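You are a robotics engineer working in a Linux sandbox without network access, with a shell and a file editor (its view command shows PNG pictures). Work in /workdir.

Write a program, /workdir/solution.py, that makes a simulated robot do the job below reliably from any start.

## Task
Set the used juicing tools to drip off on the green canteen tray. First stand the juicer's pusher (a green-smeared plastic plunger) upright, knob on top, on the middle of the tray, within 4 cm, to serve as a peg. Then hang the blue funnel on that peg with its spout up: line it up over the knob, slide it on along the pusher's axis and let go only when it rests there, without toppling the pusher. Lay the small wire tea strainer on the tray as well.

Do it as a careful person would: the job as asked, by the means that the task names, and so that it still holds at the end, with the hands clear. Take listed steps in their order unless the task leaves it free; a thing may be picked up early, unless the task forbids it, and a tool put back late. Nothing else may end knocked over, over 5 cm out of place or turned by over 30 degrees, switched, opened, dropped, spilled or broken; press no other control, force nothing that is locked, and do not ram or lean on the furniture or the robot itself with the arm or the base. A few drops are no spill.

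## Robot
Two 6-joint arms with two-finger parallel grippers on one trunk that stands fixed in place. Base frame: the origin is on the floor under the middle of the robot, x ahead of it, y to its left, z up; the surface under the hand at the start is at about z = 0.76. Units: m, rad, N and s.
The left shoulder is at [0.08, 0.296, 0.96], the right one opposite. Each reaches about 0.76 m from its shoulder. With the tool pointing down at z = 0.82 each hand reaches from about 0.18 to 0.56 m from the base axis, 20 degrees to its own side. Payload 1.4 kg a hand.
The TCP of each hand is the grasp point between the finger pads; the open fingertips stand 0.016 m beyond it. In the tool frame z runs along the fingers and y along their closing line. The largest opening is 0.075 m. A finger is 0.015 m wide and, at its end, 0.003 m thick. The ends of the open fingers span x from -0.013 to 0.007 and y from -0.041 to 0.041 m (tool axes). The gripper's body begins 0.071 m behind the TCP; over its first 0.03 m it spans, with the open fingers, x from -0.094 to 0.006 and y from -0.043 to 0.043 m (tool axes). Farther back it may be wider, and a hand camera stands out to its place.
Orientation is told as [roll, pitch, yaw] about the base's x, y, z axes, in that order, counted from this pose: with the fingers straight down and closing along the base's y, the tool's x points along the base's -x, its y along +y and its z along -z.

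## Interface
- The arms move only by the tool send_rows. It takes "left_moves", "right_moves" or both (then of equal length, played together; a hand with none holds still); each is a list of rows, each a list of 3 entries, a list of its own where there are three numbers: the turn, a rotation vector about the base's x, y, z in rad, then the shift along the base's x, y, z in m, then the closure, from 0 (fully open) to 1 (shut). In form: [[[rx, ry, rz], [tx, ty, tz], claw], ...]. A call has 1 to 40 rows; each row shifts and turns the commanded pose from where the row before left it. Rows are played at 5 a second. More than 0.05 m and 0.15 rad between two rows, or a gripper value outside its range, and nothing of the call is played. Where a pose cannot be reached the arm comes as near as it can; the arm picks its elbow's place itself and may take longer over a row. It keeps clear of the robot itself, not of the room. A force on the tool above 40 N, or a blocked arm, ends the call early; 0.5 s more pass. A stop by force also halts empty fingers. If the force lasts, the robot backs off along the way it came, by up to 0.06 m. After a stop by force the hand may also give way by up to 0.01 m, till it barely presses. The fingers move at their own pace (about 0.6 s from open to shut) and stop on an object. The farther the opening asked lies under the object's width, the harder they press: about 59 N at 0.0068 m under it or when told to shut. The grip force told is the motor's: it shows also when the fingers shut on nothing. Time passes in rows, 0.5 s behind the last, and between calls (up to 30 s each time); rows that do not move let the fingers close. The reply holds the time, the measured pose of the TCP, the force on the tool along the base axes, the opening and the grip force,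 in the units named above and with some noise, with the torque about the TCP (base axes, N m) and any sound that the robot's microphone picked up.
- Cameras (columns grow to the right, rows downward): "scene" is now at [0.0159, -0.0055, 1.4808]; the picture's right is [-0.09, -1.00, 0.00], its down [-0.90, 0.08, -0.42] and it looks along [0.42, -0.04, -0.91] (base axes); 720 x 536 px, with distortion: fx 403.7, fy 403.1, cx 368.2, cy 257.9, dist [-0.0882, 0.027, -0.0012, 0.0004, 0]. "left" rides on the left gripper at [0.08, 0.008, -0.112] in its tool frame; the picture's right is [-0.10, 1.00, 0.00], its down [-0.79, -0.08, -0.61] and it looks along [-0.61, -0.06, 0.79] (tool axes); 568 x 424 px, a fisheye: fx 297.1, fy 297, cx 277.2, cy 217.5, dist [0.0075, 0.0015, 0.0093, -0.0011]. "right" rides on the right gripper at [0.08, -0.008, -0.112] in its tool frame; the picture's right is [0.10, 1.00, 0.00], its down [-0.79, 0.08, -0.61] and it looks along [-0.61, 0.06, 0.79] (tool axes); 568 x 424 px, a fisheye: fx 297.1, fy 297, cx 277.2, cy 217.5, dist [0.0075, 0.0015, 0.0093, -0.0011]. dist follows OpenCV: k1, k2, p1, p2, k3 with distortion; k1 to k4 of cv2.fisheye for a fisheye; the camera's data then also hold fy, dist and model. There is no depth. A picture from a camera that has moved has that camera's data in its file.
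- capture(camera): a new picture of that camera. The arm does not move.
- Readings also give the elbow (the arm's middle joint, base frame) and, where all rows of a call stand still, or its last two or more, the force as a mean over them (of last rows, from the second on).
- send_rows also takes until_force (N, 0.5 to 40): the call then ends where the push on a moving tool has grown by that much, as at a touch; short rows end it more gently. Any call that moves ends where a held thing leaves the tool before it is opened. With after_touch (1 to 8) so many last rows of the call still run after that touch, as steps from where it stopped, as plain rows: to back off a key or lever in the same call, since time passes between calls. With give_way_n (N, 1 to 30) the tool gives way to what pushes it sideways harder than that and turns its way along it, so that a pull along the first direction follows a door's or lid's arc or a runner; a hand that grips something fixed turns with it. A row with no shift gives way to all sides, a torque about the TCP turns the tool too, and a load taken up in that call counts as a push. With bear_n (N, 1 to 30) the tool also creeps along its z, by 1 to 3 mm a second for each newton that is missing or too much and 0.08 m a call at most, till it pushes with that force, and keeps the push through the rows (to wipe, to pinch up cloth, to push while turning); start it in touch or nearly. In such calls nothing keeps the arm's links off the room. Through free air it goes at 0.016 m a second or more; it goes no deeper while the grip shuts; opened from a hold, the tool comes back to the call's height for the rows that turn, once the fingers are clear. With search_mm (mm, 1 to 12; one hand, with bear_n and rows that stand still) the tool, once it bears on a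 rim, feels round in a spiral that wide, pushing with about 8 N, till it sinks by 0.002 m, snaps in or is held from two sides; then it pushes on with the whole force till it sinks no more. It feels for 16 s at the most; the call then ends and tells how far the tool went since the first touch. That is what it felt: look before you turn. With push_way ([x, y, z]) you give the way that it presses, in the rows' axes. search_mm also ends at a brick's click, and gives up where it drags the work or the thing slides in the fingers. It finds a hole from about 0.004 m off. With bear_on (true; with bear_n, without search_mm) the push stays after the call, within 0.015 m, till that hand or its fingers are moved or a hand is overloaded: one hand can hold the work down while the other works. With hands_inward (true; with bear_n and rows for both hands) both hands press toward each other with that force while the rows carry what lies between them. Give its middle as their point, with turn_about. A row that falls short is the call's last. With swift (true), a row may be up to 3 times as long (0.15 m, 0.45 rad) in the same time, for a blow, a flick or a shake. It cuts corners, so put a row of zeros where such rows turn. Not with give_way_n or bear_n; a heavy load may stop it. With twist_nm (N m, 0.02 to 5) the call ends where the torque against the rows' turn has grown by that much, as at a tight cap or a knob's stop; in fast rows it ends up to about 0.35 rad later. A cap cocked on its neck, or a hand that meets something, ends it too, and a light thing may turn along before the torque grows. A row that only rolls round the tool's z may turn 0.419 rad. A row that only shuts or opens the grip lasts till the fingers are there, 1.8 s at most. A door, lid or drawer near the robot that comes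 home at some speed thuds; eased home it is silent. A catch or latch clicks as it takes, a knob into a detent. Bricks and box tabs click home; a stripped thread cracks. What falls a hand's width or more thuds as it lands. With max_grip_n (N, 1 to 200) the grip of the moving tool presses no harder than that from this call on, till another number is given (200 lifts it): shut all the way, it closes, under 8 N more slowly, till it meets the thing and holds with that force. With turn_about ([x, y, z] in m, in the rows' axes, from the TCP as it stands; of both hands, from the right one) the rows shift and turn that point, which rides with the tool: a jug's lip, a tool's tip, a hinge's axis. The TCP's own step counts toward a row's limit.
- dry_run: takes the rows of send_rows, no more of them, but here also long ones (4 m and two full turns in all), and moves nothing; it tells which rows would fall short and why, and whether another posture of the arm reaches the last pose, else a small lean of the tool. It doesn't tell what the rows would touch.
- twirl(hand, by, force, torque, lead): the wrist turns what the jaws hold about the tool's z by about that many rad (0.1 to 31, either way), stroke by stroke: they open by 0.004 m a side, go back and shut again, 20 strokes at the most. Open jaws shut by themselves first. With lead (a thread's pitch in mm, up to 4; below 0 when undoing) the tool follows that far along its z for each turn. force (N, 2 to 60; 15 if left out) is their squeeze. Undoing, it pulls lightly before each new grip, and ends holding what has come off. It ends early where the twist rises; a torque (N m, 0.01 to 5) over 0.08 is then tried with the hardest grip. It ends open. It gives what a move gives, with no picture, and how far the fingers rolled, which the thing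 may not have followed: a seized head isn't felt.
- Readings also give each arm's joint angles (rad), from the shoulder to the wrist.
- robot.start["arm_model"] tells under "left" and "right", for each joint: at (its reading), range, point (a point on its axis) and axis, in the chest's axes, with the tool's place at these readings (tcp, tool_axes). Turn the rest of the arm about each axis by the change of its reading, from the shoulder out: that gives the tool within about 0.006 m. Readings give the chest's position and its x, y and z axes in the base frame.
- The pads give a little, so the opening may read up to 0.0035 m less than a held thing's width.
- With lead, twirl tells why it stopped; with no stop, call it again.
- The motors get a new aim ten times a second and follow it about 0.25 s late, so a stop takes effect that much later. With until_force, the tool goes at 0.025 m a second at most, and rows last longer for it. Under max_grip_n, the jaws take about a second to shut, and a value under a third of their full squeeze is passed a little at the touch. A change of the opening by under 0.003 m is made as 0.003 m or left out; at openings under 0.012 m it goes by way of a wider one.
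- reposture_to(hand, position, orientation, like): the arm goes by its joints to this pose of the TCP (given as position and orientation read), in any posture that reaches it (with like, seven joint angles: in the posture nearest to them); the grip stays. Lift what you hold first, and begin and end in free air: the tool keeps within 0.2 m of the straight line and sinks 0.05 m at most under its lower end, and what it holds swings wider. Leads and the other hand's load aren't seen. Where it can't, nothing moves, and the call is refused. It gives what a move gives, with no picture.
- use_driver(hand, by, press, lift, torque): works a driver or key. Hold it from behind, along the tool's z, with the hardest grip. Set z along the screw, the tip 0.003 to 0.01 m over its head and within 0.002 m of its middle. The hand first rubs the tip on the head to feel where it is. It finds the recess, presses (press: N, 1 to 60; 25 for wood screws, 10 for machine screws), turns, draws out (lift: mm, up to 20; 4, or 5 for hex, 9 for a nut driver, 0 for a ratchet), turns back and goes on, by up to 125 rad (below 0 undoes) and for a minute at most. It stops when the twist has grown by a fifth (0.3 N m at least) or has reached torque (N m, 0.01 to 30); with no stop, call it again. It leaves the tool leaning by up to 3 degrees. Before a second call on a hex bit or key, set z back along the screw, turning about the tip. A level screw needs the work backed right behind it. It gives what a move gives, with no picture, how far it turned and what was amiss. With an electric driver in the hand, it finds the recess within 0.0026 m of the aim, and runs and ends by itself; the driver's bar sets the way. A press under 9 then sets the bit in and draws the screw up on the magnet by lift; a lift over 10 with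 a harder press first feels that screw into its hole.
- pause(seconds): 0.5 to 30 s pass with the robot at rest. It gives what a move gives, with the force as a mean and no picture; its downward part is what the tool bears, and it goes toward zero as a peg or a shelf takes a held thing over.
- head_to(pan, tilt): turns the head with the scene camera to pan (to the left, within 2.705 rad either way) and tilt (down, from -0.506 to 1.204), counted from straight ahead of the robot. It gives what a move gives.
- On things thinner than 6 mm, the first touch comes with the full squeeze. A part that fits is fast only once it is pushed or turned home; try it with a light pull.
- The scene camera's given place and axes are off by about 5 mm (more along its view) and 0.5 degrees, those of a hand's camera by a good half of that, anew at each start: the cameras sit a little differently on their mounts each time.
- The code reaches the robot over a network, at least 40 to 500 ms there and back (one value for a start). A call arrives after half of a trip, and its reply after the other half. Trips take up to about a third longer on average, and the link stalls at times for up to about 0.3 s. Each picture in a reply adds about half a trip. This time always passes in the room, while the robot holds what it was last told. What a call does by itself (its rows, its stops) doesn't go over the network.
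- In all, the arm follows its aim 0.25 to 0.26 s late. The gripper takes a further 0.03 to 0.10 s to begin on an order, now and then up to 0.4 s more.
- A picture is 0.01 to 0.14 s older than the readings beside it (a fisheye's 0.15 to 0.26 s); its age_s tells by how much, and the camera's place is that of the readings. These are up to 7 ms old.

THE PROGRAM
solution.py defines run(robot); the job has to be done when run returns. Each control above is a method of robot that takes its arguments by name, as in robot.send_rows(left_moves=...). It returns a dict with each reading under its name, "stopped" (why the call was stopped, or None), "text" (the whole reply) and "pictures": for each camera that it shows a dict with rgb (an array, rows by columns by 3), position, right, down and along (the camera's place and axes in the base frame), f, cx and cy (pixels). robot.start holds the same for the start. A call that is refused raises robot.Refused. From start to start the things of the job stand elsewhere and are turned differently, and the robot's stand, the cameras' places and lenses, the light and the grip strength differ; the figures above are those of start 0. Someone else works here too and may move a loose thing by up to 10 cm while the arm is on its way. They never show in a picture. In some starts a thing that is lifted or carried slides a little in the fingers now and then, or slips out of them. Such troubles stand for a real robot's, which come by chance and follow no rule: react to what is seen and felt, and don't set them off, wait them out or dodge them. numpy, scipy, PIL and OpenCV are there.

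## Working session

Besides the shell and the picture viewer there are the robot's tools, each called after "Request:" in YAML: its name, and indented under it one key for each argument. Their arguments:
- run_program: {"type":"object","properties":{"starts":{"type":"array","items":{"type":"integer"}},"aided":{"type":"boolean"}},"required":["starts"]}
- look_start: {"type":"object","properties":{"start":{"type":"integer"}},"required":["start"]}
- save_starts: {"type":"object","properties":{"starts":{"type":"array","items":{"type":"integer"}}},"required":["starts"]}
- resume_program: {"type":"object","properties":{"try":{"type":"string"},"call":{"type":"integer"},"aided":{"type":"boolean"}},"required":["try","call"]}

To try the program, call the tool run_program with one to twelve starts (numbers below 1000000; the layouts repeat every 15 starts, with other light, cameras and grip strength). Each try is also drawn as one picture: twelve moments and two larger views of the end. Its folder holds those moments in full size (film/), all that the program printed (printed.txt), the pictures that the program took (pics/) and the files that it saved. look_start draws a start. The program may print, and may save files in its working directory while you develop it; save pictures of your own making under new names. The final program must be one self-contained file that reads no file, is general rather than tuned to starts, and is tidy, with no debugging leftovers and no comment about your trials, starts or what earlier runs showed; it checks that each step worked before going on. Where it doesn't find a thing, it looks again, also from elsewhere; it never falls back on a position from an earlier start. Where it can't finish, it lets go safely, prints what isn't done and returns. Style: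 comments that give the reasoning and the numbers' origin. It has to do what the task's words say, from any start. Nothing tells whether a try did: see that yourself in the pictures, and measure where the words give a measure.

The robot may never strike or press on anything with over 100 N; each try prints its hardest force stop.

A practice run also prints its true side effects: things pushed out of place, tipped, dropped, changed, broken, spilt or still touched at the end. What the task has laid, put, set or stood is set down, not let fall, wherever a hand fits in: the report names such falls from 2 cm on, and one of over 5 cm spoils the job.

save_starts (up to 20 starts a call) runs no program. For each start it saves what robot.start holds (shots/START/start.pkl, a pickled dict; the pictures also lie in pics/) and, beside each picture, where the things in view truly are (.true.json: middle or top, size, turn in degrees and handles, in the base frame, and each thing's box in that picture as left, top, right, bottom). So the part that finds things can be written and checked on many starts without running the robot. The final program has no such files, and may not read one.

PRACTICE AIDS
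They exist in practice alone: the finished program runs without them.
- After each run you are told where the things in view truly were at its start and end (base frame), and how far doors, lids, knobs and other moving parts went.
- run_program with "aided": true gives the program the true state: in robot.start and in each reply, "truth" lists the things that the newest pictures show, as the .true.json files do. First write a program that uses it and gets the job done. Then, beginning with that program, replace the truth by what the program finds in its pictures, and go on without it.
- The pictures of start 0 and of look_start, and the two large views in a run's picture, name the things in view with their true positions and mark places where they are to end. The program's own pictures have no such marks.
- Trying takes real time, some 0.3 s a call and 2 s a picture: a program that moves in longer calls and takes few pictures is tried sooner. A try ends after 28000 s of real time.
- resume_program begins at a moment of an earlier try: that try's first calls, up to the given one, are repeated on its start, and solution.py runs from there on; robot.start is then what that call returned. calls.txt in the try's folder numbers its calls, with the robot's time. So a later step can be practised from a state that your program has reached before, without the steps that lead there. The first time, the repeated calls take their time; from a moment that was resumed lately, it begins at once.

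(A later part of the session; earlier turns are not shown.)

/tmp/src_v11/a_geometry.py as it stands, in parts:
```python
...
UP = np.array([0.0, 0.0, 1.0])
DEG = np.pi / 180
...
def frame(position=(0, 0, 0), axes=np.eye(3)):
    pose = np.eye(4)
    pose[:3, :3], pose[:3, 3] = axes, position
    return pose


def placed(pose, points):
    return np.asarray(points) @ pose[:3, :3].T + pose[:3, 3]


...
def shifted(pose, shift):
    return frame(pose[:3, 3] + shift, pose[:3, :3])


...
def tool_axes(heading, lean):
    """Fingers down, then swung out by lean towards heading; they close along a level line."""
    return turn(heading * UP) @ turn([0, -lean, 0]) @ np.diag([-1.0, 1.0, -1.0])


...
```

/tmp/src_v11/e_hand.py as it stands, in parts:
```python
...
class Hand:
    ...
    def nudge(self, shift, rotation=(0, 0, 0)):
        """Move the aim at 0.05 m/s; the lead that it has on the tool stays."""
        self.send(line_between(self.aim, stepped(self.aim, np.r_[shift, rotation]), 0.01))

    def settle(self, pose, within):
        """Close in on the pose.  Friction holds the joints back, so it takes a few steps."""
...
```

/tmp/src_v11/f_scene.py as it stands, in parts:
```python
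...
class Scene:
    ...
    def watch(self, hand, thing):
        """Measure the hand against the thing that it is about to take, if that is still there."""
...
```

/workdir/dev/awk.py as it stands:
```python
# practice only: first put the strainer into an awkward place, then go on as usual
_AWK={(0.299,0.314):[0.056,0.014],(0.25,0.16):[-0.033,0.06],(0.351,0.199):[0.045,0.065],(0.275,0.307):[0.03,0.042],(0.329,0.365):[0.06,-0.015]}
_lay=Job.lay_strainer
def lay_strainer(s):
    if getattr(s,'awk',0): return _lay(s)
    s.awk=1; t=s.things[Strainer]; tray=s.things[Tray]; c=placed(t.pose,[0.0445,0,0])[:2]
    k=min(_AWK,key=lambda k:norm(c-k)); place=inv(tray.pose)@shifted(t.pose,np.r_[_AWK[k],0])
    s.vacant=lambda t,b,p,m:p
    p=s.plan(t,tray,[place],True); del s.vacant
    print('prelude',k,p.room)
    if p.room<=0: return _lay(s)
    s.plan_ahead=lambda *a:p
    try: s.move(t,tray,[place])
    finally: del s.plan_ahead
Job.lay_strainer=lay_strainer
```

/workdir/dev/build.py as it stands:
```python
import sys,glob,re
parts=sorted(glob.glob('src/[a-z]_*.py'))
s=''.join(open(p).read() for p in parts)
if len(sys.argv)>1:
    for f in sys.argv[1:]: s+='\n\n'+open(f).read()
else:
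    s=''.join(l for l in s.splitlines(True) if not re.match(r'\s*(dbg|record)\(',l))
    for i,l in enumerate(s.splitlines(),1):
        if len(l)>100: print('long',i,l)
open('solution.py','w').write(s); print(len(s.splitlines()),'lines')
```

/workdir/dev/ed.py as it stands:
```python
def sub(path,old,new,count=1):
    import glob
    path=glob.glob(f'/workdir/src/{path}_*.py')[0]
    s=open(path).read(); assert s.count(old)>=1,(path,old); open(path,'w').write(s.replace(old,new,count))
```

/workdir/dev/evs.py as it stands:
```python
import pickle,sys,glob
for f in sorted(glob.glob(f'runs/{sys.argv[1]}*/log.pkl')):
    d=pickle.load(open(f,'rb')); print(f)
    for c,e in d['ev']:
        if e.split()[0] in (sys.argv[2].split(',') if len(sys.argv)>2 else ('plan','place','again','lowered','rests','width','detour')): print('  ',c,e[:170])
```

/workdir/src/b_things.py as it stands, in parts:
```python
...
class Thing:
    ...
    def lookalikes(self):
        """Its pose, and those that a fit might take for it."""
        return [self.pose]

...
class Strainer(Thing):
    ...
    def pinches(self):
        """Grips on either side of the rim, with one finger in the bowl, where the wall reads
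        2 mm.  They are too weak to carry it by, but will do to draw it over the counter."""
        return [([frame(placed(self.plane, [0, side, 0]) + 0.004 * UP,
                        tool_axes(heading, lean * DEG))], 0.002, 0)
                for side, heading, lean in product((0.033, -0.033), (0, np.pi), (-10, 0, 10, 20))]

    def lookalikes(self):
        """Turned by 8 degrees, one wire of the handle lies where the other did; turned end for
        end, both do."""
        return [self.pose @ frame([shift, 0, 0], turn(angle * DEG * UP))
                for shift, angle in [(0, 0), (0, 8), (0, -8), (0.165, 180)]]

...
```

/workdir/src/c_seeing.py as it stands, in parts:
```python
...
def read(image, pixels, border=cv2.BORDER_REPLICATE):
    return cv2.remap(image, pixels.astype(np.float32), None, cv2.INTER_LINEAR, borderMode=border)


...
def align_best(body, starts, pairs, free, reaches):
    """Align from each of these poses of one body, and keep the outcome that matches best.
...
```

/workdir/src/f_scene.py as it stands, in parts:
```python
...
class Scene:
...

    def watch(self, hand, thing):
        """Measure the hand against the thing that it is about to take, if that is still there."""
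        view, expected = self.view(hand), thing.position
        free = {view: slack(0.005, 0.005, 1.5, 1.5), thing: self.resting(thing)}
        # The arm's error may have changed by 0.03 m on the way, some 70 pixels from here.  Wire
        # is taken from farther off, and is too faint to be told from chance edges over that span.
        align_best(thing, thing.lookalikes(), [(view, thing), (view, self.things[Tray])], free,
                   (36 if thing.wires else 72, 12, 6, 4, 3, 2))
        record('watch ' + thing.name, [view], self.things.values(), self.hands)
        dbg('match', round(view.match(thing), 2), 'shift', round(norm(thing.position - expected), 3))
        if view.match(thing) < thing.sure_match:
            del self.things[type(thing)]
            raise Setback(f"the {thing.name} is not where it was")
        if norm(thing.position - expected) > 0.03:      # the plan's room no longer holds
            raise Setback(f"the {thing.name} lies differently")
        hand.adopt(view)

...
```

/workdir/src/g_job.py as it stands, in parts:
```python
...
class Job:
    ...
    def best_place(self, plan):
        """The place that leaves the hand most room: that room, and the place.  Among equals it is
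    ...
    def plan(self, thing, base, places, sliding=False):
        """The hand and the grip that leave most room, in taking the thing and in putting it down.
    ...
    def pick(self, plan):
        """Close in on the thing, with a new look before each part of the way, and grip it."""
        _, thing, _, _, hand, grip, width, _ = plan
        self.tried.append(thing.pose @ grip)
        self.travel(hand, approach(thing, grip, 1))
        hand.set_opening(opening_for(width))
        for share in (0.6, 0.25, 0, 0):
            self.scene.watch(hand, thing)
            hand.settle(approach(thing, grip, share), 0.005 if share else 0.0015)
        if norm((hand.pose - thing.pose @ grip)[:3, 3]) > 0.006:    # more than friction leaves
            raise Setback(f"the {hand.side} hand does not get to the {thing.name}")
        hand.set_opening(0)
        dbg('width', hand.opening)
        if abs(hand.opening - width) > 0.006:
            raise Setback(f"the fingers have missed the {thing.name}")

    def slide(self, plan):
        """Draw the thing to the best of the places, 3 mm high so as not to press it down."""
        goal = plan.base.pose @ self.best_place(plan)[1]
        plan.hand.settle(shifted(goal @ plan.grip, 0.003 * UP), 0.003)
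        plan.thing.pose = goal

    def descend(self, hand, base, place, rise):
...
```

```bash
cd /workdir; python3 - <<'E'
exec(open('/workdir/dev/ed.py').read())
sub('b','''        """Grips on either side of the rim, with one finger in the bowl, where the wall reads
        2 mm.  They are too weak to carry it by, but will do to draw it over the counter."""
        return [([frame(placed(self.plane, [0, side, 0]) + 0.004 * UP,
                        tool_axes(heading, lean * DEG))], 0.002, 0)
                for side, heading, lean in product((0.033, -0.033), (0, np.pi), (-10, 0, 10, 20))]
''','''        """Grips on either side of the rim, with one finger 0.01 m deep in the bowl.  They are too
        weak to carry it by, but will do to draw it over the counter.  The camera had best be on
        the handle's side (heading pi): from the other the fingers hide the handle."""
        return [([frame(placed(self.plane, [0, side, 0]) + 0.006 * UP,
                        tool_axes(heading, lean * DEG))],
                 0.003, 0.015 * (heading == 0) + 0.03 * (lean * DEG) ** 2)
                for side, heading, lean in product((0.033, -0.033), (0, np.pi), (-10, 0, 10, 20))]
''')
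sub('f','''    def watch(self, hand, thing):
        """Measure the hand against the thing that it is about to take, if that is still there."""
''','''    def watch(self, hand, thing, guesses):
        """Measure the hand against the thing that it is about to take, if that is still there."""
''')
sub('f','''align_best(thing, thing.lookalikes(), [(view''','''align_best(thing, guesses, [(view''')
sub('g','''        _, thing, _, _, hand, grip, width, _ = plan
        self.tried''','''        _, thing, _, _, hand, grip, width, sliding = plan
        self.tried''')
sub('g','''            self.scene.watch(hand, thing)
''','''            # From over the strainer's bowl, too little of the handle shows to tell its ends apart.
            self.scene.watch(hand, thing, [thing.pose] if sliding else thing.lookalikes())
''')
sub('g','''        """Draw the thing to the best of the places, 3 mm high so as not to press it down."""
        goal = plan.base.pose @ self.best_place(plan)[1]
        plan.hand.settle(shifted(goal @ plan.grip, 0.003 * UP), 0.003)
        plan.thing.pose = goal
''','''        """Draw the thing to the best of the places.  The gripped end is raised by 0.01 m for
        that: a bowl that drags tips the soft wrist, and then presses on the counter and jams."""
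        hand, goal = plan.hand, plan.base.pose @ self.best_place(plan)[1]
        for tool in (hand.pose, goal @ plan.grip):
            hand.settle(shifted(tool, 0.01 * UP), 0.004)
        hand.nudge(-0.01 * UP)
        plan.thing.pose = goal
''')
E
python3 dev/build.py; python3 dev/build.py dev/logfoot.py dev/awk.py
```

```text
1601 lines
1678 lines
```

Request:
run_program:
  starts: [16,27,19,36,31]

```text
start 16: the program ran to its end; ended at 344 s after 232 calls; force stops 0; side effects: none; picture: runs/043_start16/film.png
truly, at the start (base frame, m): juicer pusher middle [0.694, 0.216, 0.833], turned 151.0 degrees; serving tray top [0.44, -0.09, 0.764], turned -90.0 degrees; funnel middle [0.413, 0.222, 0.822], turned -90.0 degrees; tea strainer middle [0.299, 0.314, 0.784], turned -84.0 degrees; pulp lump middle [0.408, 0.401, 0.795], turned 160.0 degrees; pulp lump middle [0.409, 0.4, 0.779], turned -39.0 degrees; pulp lump middle [0.405, 0.421, 0.792], turned 99.0 degrees; pulp box middle [0.406, 0.417, 0.805], turned -90.0 degrees; right juicer latch middle [0.489, 0.333, 0.89], turned to 0.0 degrees (shut 0.0, open 28.0); canteen tray middle [0.44, -0.09, 0.771], turned -90.0 degrees; pulp lump middle [0.408, 0.429, 0.78], turned -89.0 degrees; pulp lump middle [0.437, 0.429, 0.797], turned -149.0 degrees; pulp lump middle [0.437, 0.433, 0.782], turned 10.0 degrees; juicer lid middle [0.512, 0.417, 0.947], turned -90.0 degrees; sealer drawer middle [0.366, -0.462, 0.822], slid to 0.0 (shut 0.0, open 0.125); cup sealer middle [0.402, -0.457, 0.97], turned -90.0 degrees
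truly, at the end (base frame, m): juicer pusher middle [0.44, -0.095, 0.837], turned 150.0 degrees; serving tray top [0.44, -0.09, 0.764], turned -90.0 degrees; funnel middle [0.431, -0.099, 0.914], turned -151.0 degrees; tea strainer middle [0.417, 0.043, 0.788], turned 0.0 degrees; film roll middle [0.406, -0.462, 1.152], turned to -0.0 degrees (shut 0.0, open 360.0); sealer plate middle [0.391, -0.462, 0.944], slid to -0.0 (shut 0.0, open 0.026); cup sealer middle [0.402, -0.457, 0.97], turned -90.0 degrees; juicer lid middle [0.512, 0.417, 0.947], turned -90.0 degrees; right juicer latch middle [0.489, 0.333, 0.89], turned to 0.0 degrees (shut 0.0, open 28.0); pulp lump middle [0.408, 0.401, 0.795], turned 160.0 degrees; pulp lump middle [0.405, 0.421, 0.792], turned 99.0 degrees; pulp box middle [0.406, 0.417, 0.805], turned -90.0 degrees; sealer power switch middle [0.336, -0.547, 1.006], turned to -10.0 degrees (shut -10.0, open 10.0); pulp lump middle [0.409, 0.4, 0.779], turned -38.0 degrees; left juicer latch middle [0.489, 0.501, 0.89], turned to 0.0 degrees (shut 0.0, open 28.0); pulp lump middle [0.408, 0.429, 0.78], turned -89.0 degrees
truly, parts that move: right juicer latch turns from 0 (shut) to 28 (open) degrees: 0 at the start, 0 to 0 on the way, 0 at the end; sealer drawer slides from 0 (shut) to 125 (open) mm: 0 at the start, 0 to 0 on the way, 0 at the end; left juicer latch turns from 0 (shut) to 28 (open) degrees: 0 at the start, 0 to 0 on the way, 0 at the end; film roll turns from 0 (shut) to 360 (open) degrees: -0 at the start, -0 to -0 on the way, -0 at the end; sealer power switch turns from -10 (shut) to 10 (open) degrees: -10 at the start, -10 to -10 on the way, -10 at the end; sealer plate slides from 0 (shut) to 26 (open) mm: -0 at the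 start, -0 to -0 on the way, -0 at the end; tool drawer slides from 0 (shut) to 340 (open) mm: 0 at the start, 0 to 0 on the way, 0 at the end; golden syrup bottle flip lid turns from 0 (shut) to 150 (open) degrees: -0 at the start, -0 to -0 on the way, -0 at the end
[115] prelude (0.299, 0.314) 0.03710184692692839
[232] Done: all three tools are on the tray.

start 27: the program ran to its end; ended at 380 s after 234 calls; force stops 0; side effects: none; picture: runs/043_start27/film.png
truly, at the start (base frame, m): juicer pusher middle [0.612, 0.13, 0.833], turned -139.0 degrees; serving tray top [0.49, -0.19, 0.764], turned -90.0 degrees; funnel middle [0.47, 0.12, 0.822], turned -90.0 degrees; tea strainer middle [0.351, 0.199, 0.784], turned -87.0 degrees; pulp lump middle [0.455, 0.321, 0.792], turned 99.0 degrees; pulp lump middle [0.458, 0.301, 0.795], turned 160.0 degrees; pulp box middle [0.456, 0.317, 0.805], turned -90.0 degrees; pulp lump middle [0.459, 0.3, 0.779], turned -39.0 degrees; pulp lump middle [0.458, 0.329, 0.78], turned -89.0 degrees; canteen tray middle [0.49, -0.19, 0.771], turned -90.0 degrees; pulp lump middle [0.487, 0.329, 0.797], turned -149.0 degrees; pulp lump middle [0.488, 0.299, 0.789], turned -108.0 degrees; pulp lump middle [0.487, 0.333, 0.782], turned 10.0 degrees; right juicer latch middle [0.539, 0.233, 0.89], turned to 0.0 degrees (shut 0.0, open 28.0); left juicer latch middle [0.539, 0.401, 0.89], turned to 0.0 degrees (shut 0.0, open 28.0); juicer lid middle [0.562, 0.317, 0.947], turned -90.0 degrees
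truly, at the end (base frame, m): juicer pusher middle [0.49, -0.196, 0.837], turned 151.0 degrees; serving tray top [0.49, -0.19, 0.764], turned -90.0 degrees; funnel middle [0.489, -0.206, 0.914], turned -91.0 degrees; tea strainer middle [0.46, -0.055, 0.788], turned 179.0 degrees; juicer lid middle [0.562, 0.317, 0.947], turned -90.0 degrees; yellow power lead middle [0.495, 0.58, 1.003]; left juicer latch middle [0.539, 0.401, 0.89], turned to 0.0 degrees (shut 0.0, open 28.0); pulp lump middle [0.456, 0.321, 0.791], turned 98.0 degrees; pulp lump middle [0.459, 0.3, 0.795], turned 160.0 degrees; pulp box middle [0.458, 0.317, 0.805], turned -91.0 degrees; pulp lump middle [0.459, 0.329, 0.78], turned -89.0 degrees; right juicer latch middle [0.539, 0.233, 0.89], turned to 0.0 degrees (shut 0.0, open 28.0); pulp lump middle [0.489, 0.332, 0.782], turned 9.0 degrees; juicer strainer middle [0.59, 0.311, 0.889], turned -90.0 degrees; canteen tray middle [0.49, -0.19, 0.771], turned -90.0 degrees; film roll middle [0.456, -0.562, 1.152], turned to -0.0 degrees (shut 0.0, open 360.0)
truly, parts that move: right juicer latch turns from 0 (shut) to 28 (open) degrees: 0 at the start, 0 to 0 on the way, 0 at the end; left juicer latch turns from 0 (shut) to 28 (open) degrees: 0 at the start, 0 to 0 on the way, 0 at the end; sealer drawer slides from 0 (shut) to 125 (open) mm: 0 at the start, 0 to 0 on the way, 0 at the end; sealer power switch turns from -10 (shut) to 10 (open) degrees: -10 at the start, -10 to -10 on the way, -10 at the end; film roll turns from 0 (shut) to 360 (open) degrees: -0 at the start, -0 to -0 on the way, -0 at the end; sealer plate slides from 0 (shut) to 26 (open) mm: -0 at the start, -0 to -0 on the way, -0 at the end; golden syrup bottle flip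 lid turns from 0 (shut) to 150 (open) degrees: -0 at the start, -0 to -0 on the way, -0 at the end; tool drawer slides from 0 (shut) to 340 (open) mm: 0 at the start, 0 to 0 on the way, 0 at the end
[111] prelude (0.351, 0.199) 0.033491262285581164
[135] Could not lay the strainer on the tray yet: neither hand can move the strainer
[234] Done: all three tools are on the tray.

start 19: the program ran to its end; ended at 327 s after 229 calls; force stops 0; side effects: none; picture: runs/043_start19/film.png
truly, at the start (base frame, m): juicer pusher middle [0.627, 0.179, 0.833], turned -175.0 degrees; serving tray top [0.44, -0.14, 0.764], turned -90.0 degrees; funnel middle [0.411, 0.183, 0.822], turned -95.0 degrees; tea strainer middle [0.275, 0.307, 0.784], turned 92.0 degrees; pulp lump middle [0.405, 0.371, 0.792], turned 99.0 degrees; pulp box middle [0.406, 0.367, 0.805], turned -90.0 degrees; right juicer latch middle [0.489, 0.283, 0.89], turned to 0.0 degrees (shut 0.0, open 28.0); pulp lump middle [0.408, 0.379, 0.78], turned -89.0 degrees; canteen tray middle [0.44, -0.14, 0.771], turned -90.0 degrees; sealer plate middle [0.391, -0.512, 0.944], slid to -0.0 (shut 0.0, open 0.026); sealer drawer middle [0.366, -0.512, 0.822], slid to 0.0 (shut 0.0, open 0.125); cup sealer middle [0.402, -0.507, 0.97], turned -90.0 degrees; juicer lid middle [0.512, 0.367, 0.947], turned -90.0 degrees; juicer middle [0.534, 0.367, 0.835], turned -90.0 degrees; juicer strainer middle [0.54, 0.361, 0.889], turned -90.0 degrees; tool drawer middle [0.438, 0.2, 0.647], slid to 0.0 (shut 0.0, open 0.34)
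truly, at the end (base frame, m): juicer pusher middle [0.437, -0.142, 0.837], turned 135.0 degrees; serving tray top [0.44, -0.14, 0.764], turned -90.0 degrees; funnel middle [0.427, -0.143, 0.914], turned -177.0 degrees; tea strainer middle [0.403, -0.01, 0.788], turned -151.0 degrees; juicer lid middle [0.512, 0.367, 0.947], turned -90.0 degrees; right juicer latch middle [0.489, 0.283, 0.89], turned to 0.0 degrees (shut 0.0, open 28.0); pulp lump middle [0.408, 0.351, 0.795], turned 160.0 degrees; pulp lump middle [0.405, 0.371, 0.792], turned 99.0 degrees; pulp box middle [0.406, 0.367, 0.805], turned -90.0 degrees; left juicer latch middle [0.489, 0.451, 0.89], turned to 0.0 degrees (shut 0.0, open 28.0); film roll middle [0.406, -0.512, 1.152], turned to -0.0 degrees (shut 0.0, open 360.0); pulp lump middle [0.408, 0.379, 0.78], turned -89.0 degrees; sealer plate middle [0.391, -0.512, 0.944], slid to -0.0 (shut 0.0, open 0.026); cup sealer middle [0.402, -0.507, 0.97], turned -90.0 degrees; pulp lump middle [0.437, 0.383, 0.782], turned 10.0 degrees; juicer strainer middle [0.54, 0.361, 0.889], turned -90.0 degrees
truly, parts that move: right juicer latch turns from 0 (shut) to 28 (open) degrees: 0 at the start, 0 to 0 on the way, 0 at the end; sealer plate slides from 0 (shut) to 26 (open) mm: -0 at the start, -0 to -0 on the way, -0 at the end; sealer drawer slides from 0 (shut) to 125 (open) mm: 0 at the start, 0 to 0 on the way, 0 at the end; tool drawer slides from 0 (shut) to 340 (open) mm: 0 at the start, 0 to 0 on the way, 0 at the end; left juicer latch turns from 0 (shut) to 28 (open) degrees: 0 at the start, 0 to 0 on the way, 0 at the end; sealer power switch turns from -10 (shut) to 10 (open) degrees: -10 at the start, -10 to -10 on the way, -10 at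 the end; film roll turns from 0 (shut) to 360 (open) degrees: -0 at the start, -0 to -0 on the way, -0 at the end; golden syrup bottle flip lid turns from 0 (shut) to 150 (open) degrees: -0 at the start, -0 to -0 on the way, -0 at the end
[113] prelude (0.275, 0.307) 0.028736132448911603
[229] Done: all three tools are on the tray.

start 36: the program ran to its end; ended at 398 s after 256 calls; force stops 0; side effects: none; picture: runs/043_start36/film.png
truly, at the start (base frame, m): juicer pusher middle [0.736, 0.2, 0.833], turned 17.0 degrees; serving tray top [0.49, -0.09, 0.764], turned -90.0 degrees; funnel middle [0.508, 0.229, 0.822], turned -32.0 degrees; tea strainer middle [0.329, 0.365, 0.784], turned -93.0 degrees; canteen tray middle [0.49, -0.09, 0.771], turned -90.0 degrees; pulp lump middle [0.455, 0.421, 0.792], turned 99.0 degrees; pulp box middle [0.456, 0.417, 0.805], turned -90.0 degrees; pulp lump middle [0.458, 0.429, 0.78], turned -89.0 degrees; right juicer latch middle [0.539, 0.333, 0.89], turned to 0.0 degrees (shut 0.0, open 28.0); sealer drawer middle [0.416, -0.462, 0.822], slid to 0.0 (shut 0.0, open 0.125); sealer plate middle [0.441, -0.462, 0.944], slid to -0.0 (shut 0.0, open 0.026); cup sealer middle [0.452, -0.457, 0.97], turned -90.0 degrees; juicer lid middle [0.562, 0.417, 0.947], turned -90.0 degrees; juicer middle [0.584, 0.417, 0.835], turned -90.0 degrees; juicer strainer middle [0.59, 0.411, 0.889], turned -90.0 degrees; tool drawer middle [0.488, 0.25, 0.647], slid to 0.0 (shut 0.0, open 0.34)
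truly, at the end (base frame, m): juicer pusher middle [0.491, -0.094, 0.837], turned 6.0 degrees; serving tray top [0.49, -0.09, 0.764], turned -90.0 degrees; funnel middle [0.492, -0.103, 0.914], turned -82.0 degrees; tea strainer middle [0.456, 0.038, 0.788], turned -150.0 degrees; film roll middle [0.456, -0.462, 1.152], turned to -0.0 degrees (shut 0.0, open 360.0); sealer plate middle [0.441, -0.462, 0.944], slid to -0.0 (shut 0.0, open 0.026); cup sealer middle [0.452, -0.457, 0.97], turned -90.0 degrees; sealer power switch middle [0.386, -0.547, 1.006], turned to -10.0 degrees (shut -10.0, open 10.0); right juicer latch middle [0.539, 0.333, 0.89], turned to 0.0 degrees (shut 0.0, open 28.0); juicer lid middle [0.562, 0.417, 0.947], turned -90.0 degrees; pulp lump middle [0.458, 0.401, 0.795], turned 160.0 degrees; pulp lump middle [0.455, 0.421, 0.792], turned 99.0 degrees; pulp box middle [0.456, 0.417, 0.805], turned -90.0 degrees; pulp lump middle [0.459, 0.4, 0.779], turned -38.0 degrees; pulp lump middle [0.458, 0.429, 0.78], turned -89.0 degrees; pulp lump middle [0.488, 0.399, 0.789], turned -108.0 degrees
truly, parts that move: right juicer latch turns from 0 (shut) to 28 (open) degrees: 0 at the start, 0 to 0 on the way, 0 at the end; sealer drawer slides from 0 (shut) to 125 (open) mm: 0 at the start, 0 to 0 on the way, 0 at the end; sealer plate slides from 0 (shut) to 26 (open) mm: -0 at the start, -0 to -0 on the way, -0 at the end; tool drawer slides from 0 (shut) to 340 (open) mm: 0 at the start, 0 to 0 on the way, 0 at the end; film roll turns from 0 (shut) to 360 (open) degrees: -0 at the start, -0 to -0 on the way, -0 at the end; sealer power switch turns from -10 (shut) to 10 (open) degrees: -10 at the start, -10 to -10 on the way, -10 at the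 end; left juicer latch turns from 0 (shut) to 28 (open) degrees: 0 at the start, 0 to 0 on the way, 0 at the end; golden syrup bottle flip lid turns from 0 (shut) to 150 (open) degrees: -0 at the start, -0 to -0 on the way, -0 at the end
[125] prelude (0.329, 0.365) 0.042658123858659316
[181] Could not lay the strainer on the tray yet: the strainer is not where it was
[256] Done: all three tools are on the tray.

start 31: the program ran to its end; ended at 456 s after 297 calls; force stops 0; side effects: juicer pusher tipped; picture: runs/043_start31/film.png
truly, at the start (base frame, m): juicer pusher middle [0.694, 0.216, 0.833], turned 151.0 degrees; serving tray top [0.44, -0.09, 0.764], turned -90.0 degrees; funnel middle [0.413, 0.222, 0.822], turned -90.0 degrees; tea strainer middle [0.299, 0.314, 0.784], turned -84.0 degrees; pulp lump middle [0.408, 0.401, 0.795], turned 160.0 degrees; pulp lump middle [0.409, 0.4, 0.779], turned -39.0 degrees; pulp lump middle [0.405, 0.421, 0.792], turned 99.0 degrees; pulp box middle [0.406, 0.417, 0.805], turned -90.0 degrees; right juicer latch middle [0.489, 0.333, 0.89], turned to 0.0 degrees (shut 0.0, open 28.0); canteen tray middle [0.44, -0.09, 0.771], turned -90.0 degrees; pulp lump middle [0.408, 0.429, 0.78], turned -89.0 degrees; pulp lump middle [0.437, 0.429, 0.797], turned -149.0 degrees; pulp lump middle [0.437, 0.433, 0.782], turned 10.0 degrees; juicer lid middle [0.512, 0.417, 0.947], turned -90.0 degrees; sealer drawer middle [0.366, -0.462, 0.822], slid to 0.0 (shut 0.0, open 0.125); cup sealer middle [0.402, -0.457, 0.97], turned -90.0 degrees
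truly, at the end (base frame, m): juicer pusher middle [0.879, 0.028, 0.791], turned -65.0 degrees; serving tray top [0.44, -0.09, 0.764], turned -90.0 degrees; funnel middle [0.48, 0.222, 0.822], turned -91.0 degrees; tea strainer middle [0.397, 0.009, 0.788], turned 44.0 degrees; right juicer latch middle [0.489, 0.333, 0.89], turned to 0.0 degrees (shut 0.0, open 28.0); juicer lid middle [0.512, 0.417, 0.947], turned -90.0 degrees; canteen tray middle [0.44, -0.09, 0.771], turned -90.0 degrees; pulp lump middle [0.408, 0.401, 0.795], turned 160.0 degrees; pulp lump middle [0.405, 0.421, 0.792], turned 99.0 degrees; pulp box middle [0.406, 0.417, 0.805], turned -90.0 degrees; pulp lump middle [0.409, 0.4, 0.779], turned -38.0 degrees; sealer plate middle [0.391, -0.462, 0.944], slid to -0.0 (shut 0.0, open 0.026); cup sealer middle [0.402, -0.457, 0.97], turned -90.0 degrees; pulp lump middle [0.408, 0.429, 0.78], turned -89.0 degrees; pulp lump middle [0.437, 0.433, 0.782], turned 10.0 degrees; left juicer latch middle [0.489, 0.501, 0.89], turned to 0.0 degrees (shut 0.0, open 28.0)
truly, parts that move: right juicer latch turns from 0 (shut) to 28 (open) degrees: 0 at the start, 0 to 0 on the way, 0 at the end; sealer drawer slides from 0 (shut) to 125 (open) mm: 0 at the start, 0 to 0 on the way, 0 at the end; left juicer latch turns from 0 (shut) to 28 (open) degrees: 0 at the start, 0 to 0 on the way, 0 at the end; film roll turns from 0 (shut) to 360 (open) degrees: -0 at the start, -0 to -0 on the way, -0 at the end; sealer power switch turns from -10 (shut) to 10 (open) degrees: -10 at the start, -10 to -10 on the way, -10 at the end; sealer plate slides from 0 (shut) to 26 (open) mm: -0 at the start, -0 to -0 on the way, -0 at the end; tool drawer slides from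 0 (shut) to 340 (open) mm: 0 at the start, 0 to 0 on the way, 0 at the end
[22] Could not stand the pusher on the middle of the tray yet: the left arm was stopped: stopped in row 7 (left hand): the held thing left the tool; the commanded pose is now the measured one
[64] Could not stand the pusher on the middle of the tray yet: the left arm was stopped: stopped in row 5 (left hand): the held thing left the tool; the commanded pose is now the measured one
[88] Not found: pusher
[88] prelude (0.299, 0.314) 0.045096275813590964
[125] Not found: pusher
[164] Not found: pusher
[188] Could not lay the strainer on the tray yet: the left arm was stopped: stopped in row 4 (left hand): the held thing left the tool; the commanded pose is now the measured one
[208] Not found: pusher
[297] Not found: pusher
[297] Not done: stand the pusher on the middle of the tray; hang the funnel on the pusher
```

```bash
cd /workdir; ls runs | tail -8; python3 dev/evs.py 043_start31 plan,route,width,place,again 2>&1 | cut -c1-260 | head -80; cat runs/043_start31/printed.txt | cut -c1-200 | head -40
```

```text
042_start21
042_start22
042_start27
043_start16
043_start19
043_start27
043_start31
043_start36
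runs/043_start31/log.pkl
   8 plan left pusher 0.033 site [0.   0.   0.14] lean 60 z [ 0.87  0.   -0.5 ] x [-0.5   0.   -0.87] 36
   8 route [[0.251, 0.346, 1.073], [0.535, 0.219, 1.031], [0.645, 0.219, 0.961]] 0.027 0.03
   18 width 0.0305
   23 route [[0.559, 0.266, 1.039], [0.25, 0.35, 1.07], [0.25, 0.35, 1.07]] 0.026 0.03
   29 route [[0.22, 0.33, 1.02]] 0.025 0.03
   35 route [[0.24, 0.22, 1.06]] 0.025 0.03
   37 route [[0.27, -0.12, 1.07]] 0.03 0.03
   42 plan left pusher 0.012 site [0.   0.   0.14] lean 85 z [ 0.65  0.03 -0.76] x [-0.01 -1.   -0.04] 36
   42 route [[0.241, 0.22, 1.062], [0.506, 0.221, 0.933], [0.616, 0.221, 0.863]] 0.01 0.03
   55 width 0.031
   58 place 0.059 [ 0.     0.     0.004  0.     0.    -0.698]
   58 route [[0.567, 0.217, 0.837], [0.442, -0.089, 0.948], [0.442, -0.089, 0.948]] -0.003 0.015
   59 again the left arm was stopped: stopped in row 5 (left hand): the held thing left the tool; the commanded pose is now the measured one
   65 route [[0.492, 0.219, 0.93], [0.22, 0.33, 1.02], [0.22, 0.33, 1.02]] 0.015 0.03
   67 route [[0.25, -0.25, 1.06]] 0.027 0.03
   73 route [[0.24, 0.22, 1.06]] 0.025 0.03
   75 route [[0.27, -0.12, 1.07]] 0.026 0.03
   81 route [[0.25, 0.35, 1.07]] 0.026 0.03
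   83 route [[0.24, -0.24, 1.07]] 0.03 0.03
   88 plan left strainer 0.045 site [0.    0.033 0.041] lean 0 z [-0.  0. -1.] x [-0.12  0.99  0.  ] 1
   88 route [[0.27, 0.263, 0.858]] 0.029 0.03
   98 width 0.005
   106 route [[0.25, 0.35, 1.07]] 0.025 0.03
   112 route [[0.22, 0.33, 1.02]] 0.025 0.03
   118 route [[0.24, 0.22, 1.06]] 0.025 0.03
   120 route [[0.27, -0.12, 1.07]] 0.03 0.03
   125 plan left strainer 0.024 site [0.    0.033 0.041] lean 0 z [ 0.  0. -1.] x [0.1  0.99 0.  ] 3
   125 route [[0.325, 0.286, 0.858]] 0.021 0.03
   136 width 0.0045
   143 route [[0.25, 0.35, 1.07]] 0.025 0.03
   145 route [[0.24, -0.24, 1.07]] 0.03 0.03
   151 route [[0.22, 0.33, 1.02]] 0.025 0.03
   157 route [[0.24, 0.22, 1.06]] 0.026 0.03
   159 route [[0.27, -0.12, 1.07]] 0.03 0.03
   164 plan left strainer 0.027 site [0.066 0.    0.023] lean 20 z [ 0.07  0.33 -0.94] x [-0.2  -0.92 -0.34] 108
   164 route [[0.329, 0.27, 0.858]] 0.027 0.03
   178 width 0.017
   180 place 0.04 [-0.075  0.105  0.004  0.     0.     0.262]
   180 route [[0.337, 0.284, 0.85], [0.428, 0.036, 0.856], [0.428, 0.036, 0.856]] 0.025 0.03
   185 again the left arm was stopped: stopped in row 4 (left hand): the held thing left the tool; the commanded pose is now the measured one
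   189 route [[0.24, 0.22, 1.06]] 0.03 0.03
   195 route [[0.25, 0.35, 1.07]] 0.03 0.03
   197 route [[0.24, -0.24, 1.07]] 0.03 0.03
   203 route [[0.22, 0.33, 1.02]] 0.028 0.03
   208 plan left strainer 0.012 site [0.052 0.    0.026] lean 0 z [ 0.04 -0.01 -1.  ] x [-0.49 -0.87 -0.01] 108
   208 route [[0.378, 0.208, 0.855]] 0.028 0.03
   224 width 0.017
   227 place 0.038 [-0.015  0.135  0.004 -0.    -0.    -2.356]
   227 route [[0.382, 0.154, 0.852], [0.391, 0.011, 0.858], [0.391, 0.011, 0.858]] 0.03 0.03
   278 route [[0.25, 0.35, 1.07]] 0.015 0.03
   284 route [[0.22, 0.33, 1.02]] 0.023 0.03
   290 route [[0.24, 0.22, 1.06]] 0.027 0.03
   292 route [[0.27, -0.12, 1.07]] 0.03 0.03
[22] Could not stand the pusher on the middle of the tray yet: the left arm was stopped: stopped in row 7 (left hand): the held thing left the tool; the commanded pose is now the measured one
[64] Could not stand the pusher on the middle of the tray yet: the left arm was stopped: stopped in row 5 (left hand): the held thing left the tool; the commanded pose is now the measured one
[88] Not found: pusher
[88] prelude (0.299, 0.314) 0.045096275813590964
[125] Not found: pusher
[164] Not found: pusher
[188] Could not lay the strainer on the tray yet: the left arm was stopped: stopped in row 4 (left hand): the held thing left the tool; the commanded pose is now the measured one
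[208] Not found: pusher
[297] Not found: pusher
[297] Not done: stand the pusher on the middle of the tray; hang the funnel on the pusher
```

```bash
cd /workdir; ls runs/043_start31 runs/043_start31/film; cat runs/043_start31/calls.txt | cut -c1-220 | head -110
```

```text
runs/043_start31:
calls.txt
film
film.png
log.pkl
pics
printed.txt
solution.py

runs/043_start31/film:
00_0s.png
01_41s.png
02_56s.png
03_114s.png
04_141s.png
05_187s.png
06_223s.png
07_286s.png
08_331s.png
09_397s.png
10_436s.png
11_456s.png
1 3.5 s send_rows
2 3.6 s capture
3 7.5 s send_rows
4 7.5 s capture
5 8.9 s head_to
6 8.9 s capture
7 9.1 s capture
8 9.2 s capture
9 24.2 s send_rows
10 25.6 s send_rows
11 25.6 s capture
12 27.6 s send_rows
13 27.6 s capture
14 29.4 s send_rows
15 29.5 s capture
16 31.3 s send_rows
17 31.4 s capture
18 33.1 s send_rows
19 35.8 s send_rows
20 36.9 s send_rows
21 38.5 s send_rows
22 40.9 s send_rows
23 41.9 s head_to
24 47.2 s send_rows
25 48.6 s send_rows
26 48.7 s capture
27 48.8 s capture
28 49.0 s capture
29 52.9 s head_to
30 54.9 s send_rows
31 56.0 s send_rows
32 56.1 s capture
33 56.2 s capture
34 56.4 s capture
35 60.2 s head_to
36 62.1 s send_rows
37 63.3 s send_rows
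38 65.5 s send_rows
39 66.7 s send_rows
40 66.7 s capture
41 66.9 s capture
42 67.0 s capture
43 75.9 s send_rows
44 77.4 s send_rows
45 77.4 s capture
46 79.6 s send_rows
47 79.7 s capture
48 81.7 s send_rows
49 81.7 s capture
50 83.5 s send_rows
51 84.6 s send_rows
52 84.7 s capture
53 86.0 s send_rows
54 87.2 s send_rows
55 88.6 s send_rows
56 90.5 s send_rows
57 92.1 s send_rows
58 92.2 s capture
59 113.9 s send_rows
60 115.3 s send_rows
61 116.7 s send_rows
62 117.8 s send_rows
63 119.4 s send_rows
64 121.5 s send_rows
65 122.9 s head_to
66 129.2 s send_rows
67 130.6 s send_rows
68 133.0 s send_rows
69 134.1 s send_rows
70 134.2 s capture
71 134.4 s capture
72 134.5 s capture
73 139.4 s head_to
74 141.4 s send_rows
75 142.6 s send_rows
76 145.0 s send_rows
77 146.1 s send_rows
78 146.2 s capture
79 146.3 s capture
80 146.5 s capture
81 150.1 s head_to
82 152.4 s send_rows
83 153.6 s send_rows
84 155.7 s send_rows
85 156.8 s send_rows
86 156.9 s capture
87 157.1 s capture
88 157.2 s capture
89 163.1 s send_rows
90 164.5 s send_rows
91 164.6 s capture
92 166.1 s send_rows
93 166.2 s capture
94 168.0 s send_rows
95 168.0 s capture
96 169.6 s send_rows
97 169.7 s capture
98 171.3 s send_rows
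99 172.7 s send_rows
100 173.8 s send_rows
101 175.0 s send_rows
102 177.3 s send_rows
103 178.7 s send_rows
104 180.1 s send_rows
105 182.3 s send_rows
106 183.5 s head_to
107 186.7 s send_rows
108 188.1 s send_rows
109 188.1 s capture
110 188.3 s capture
```

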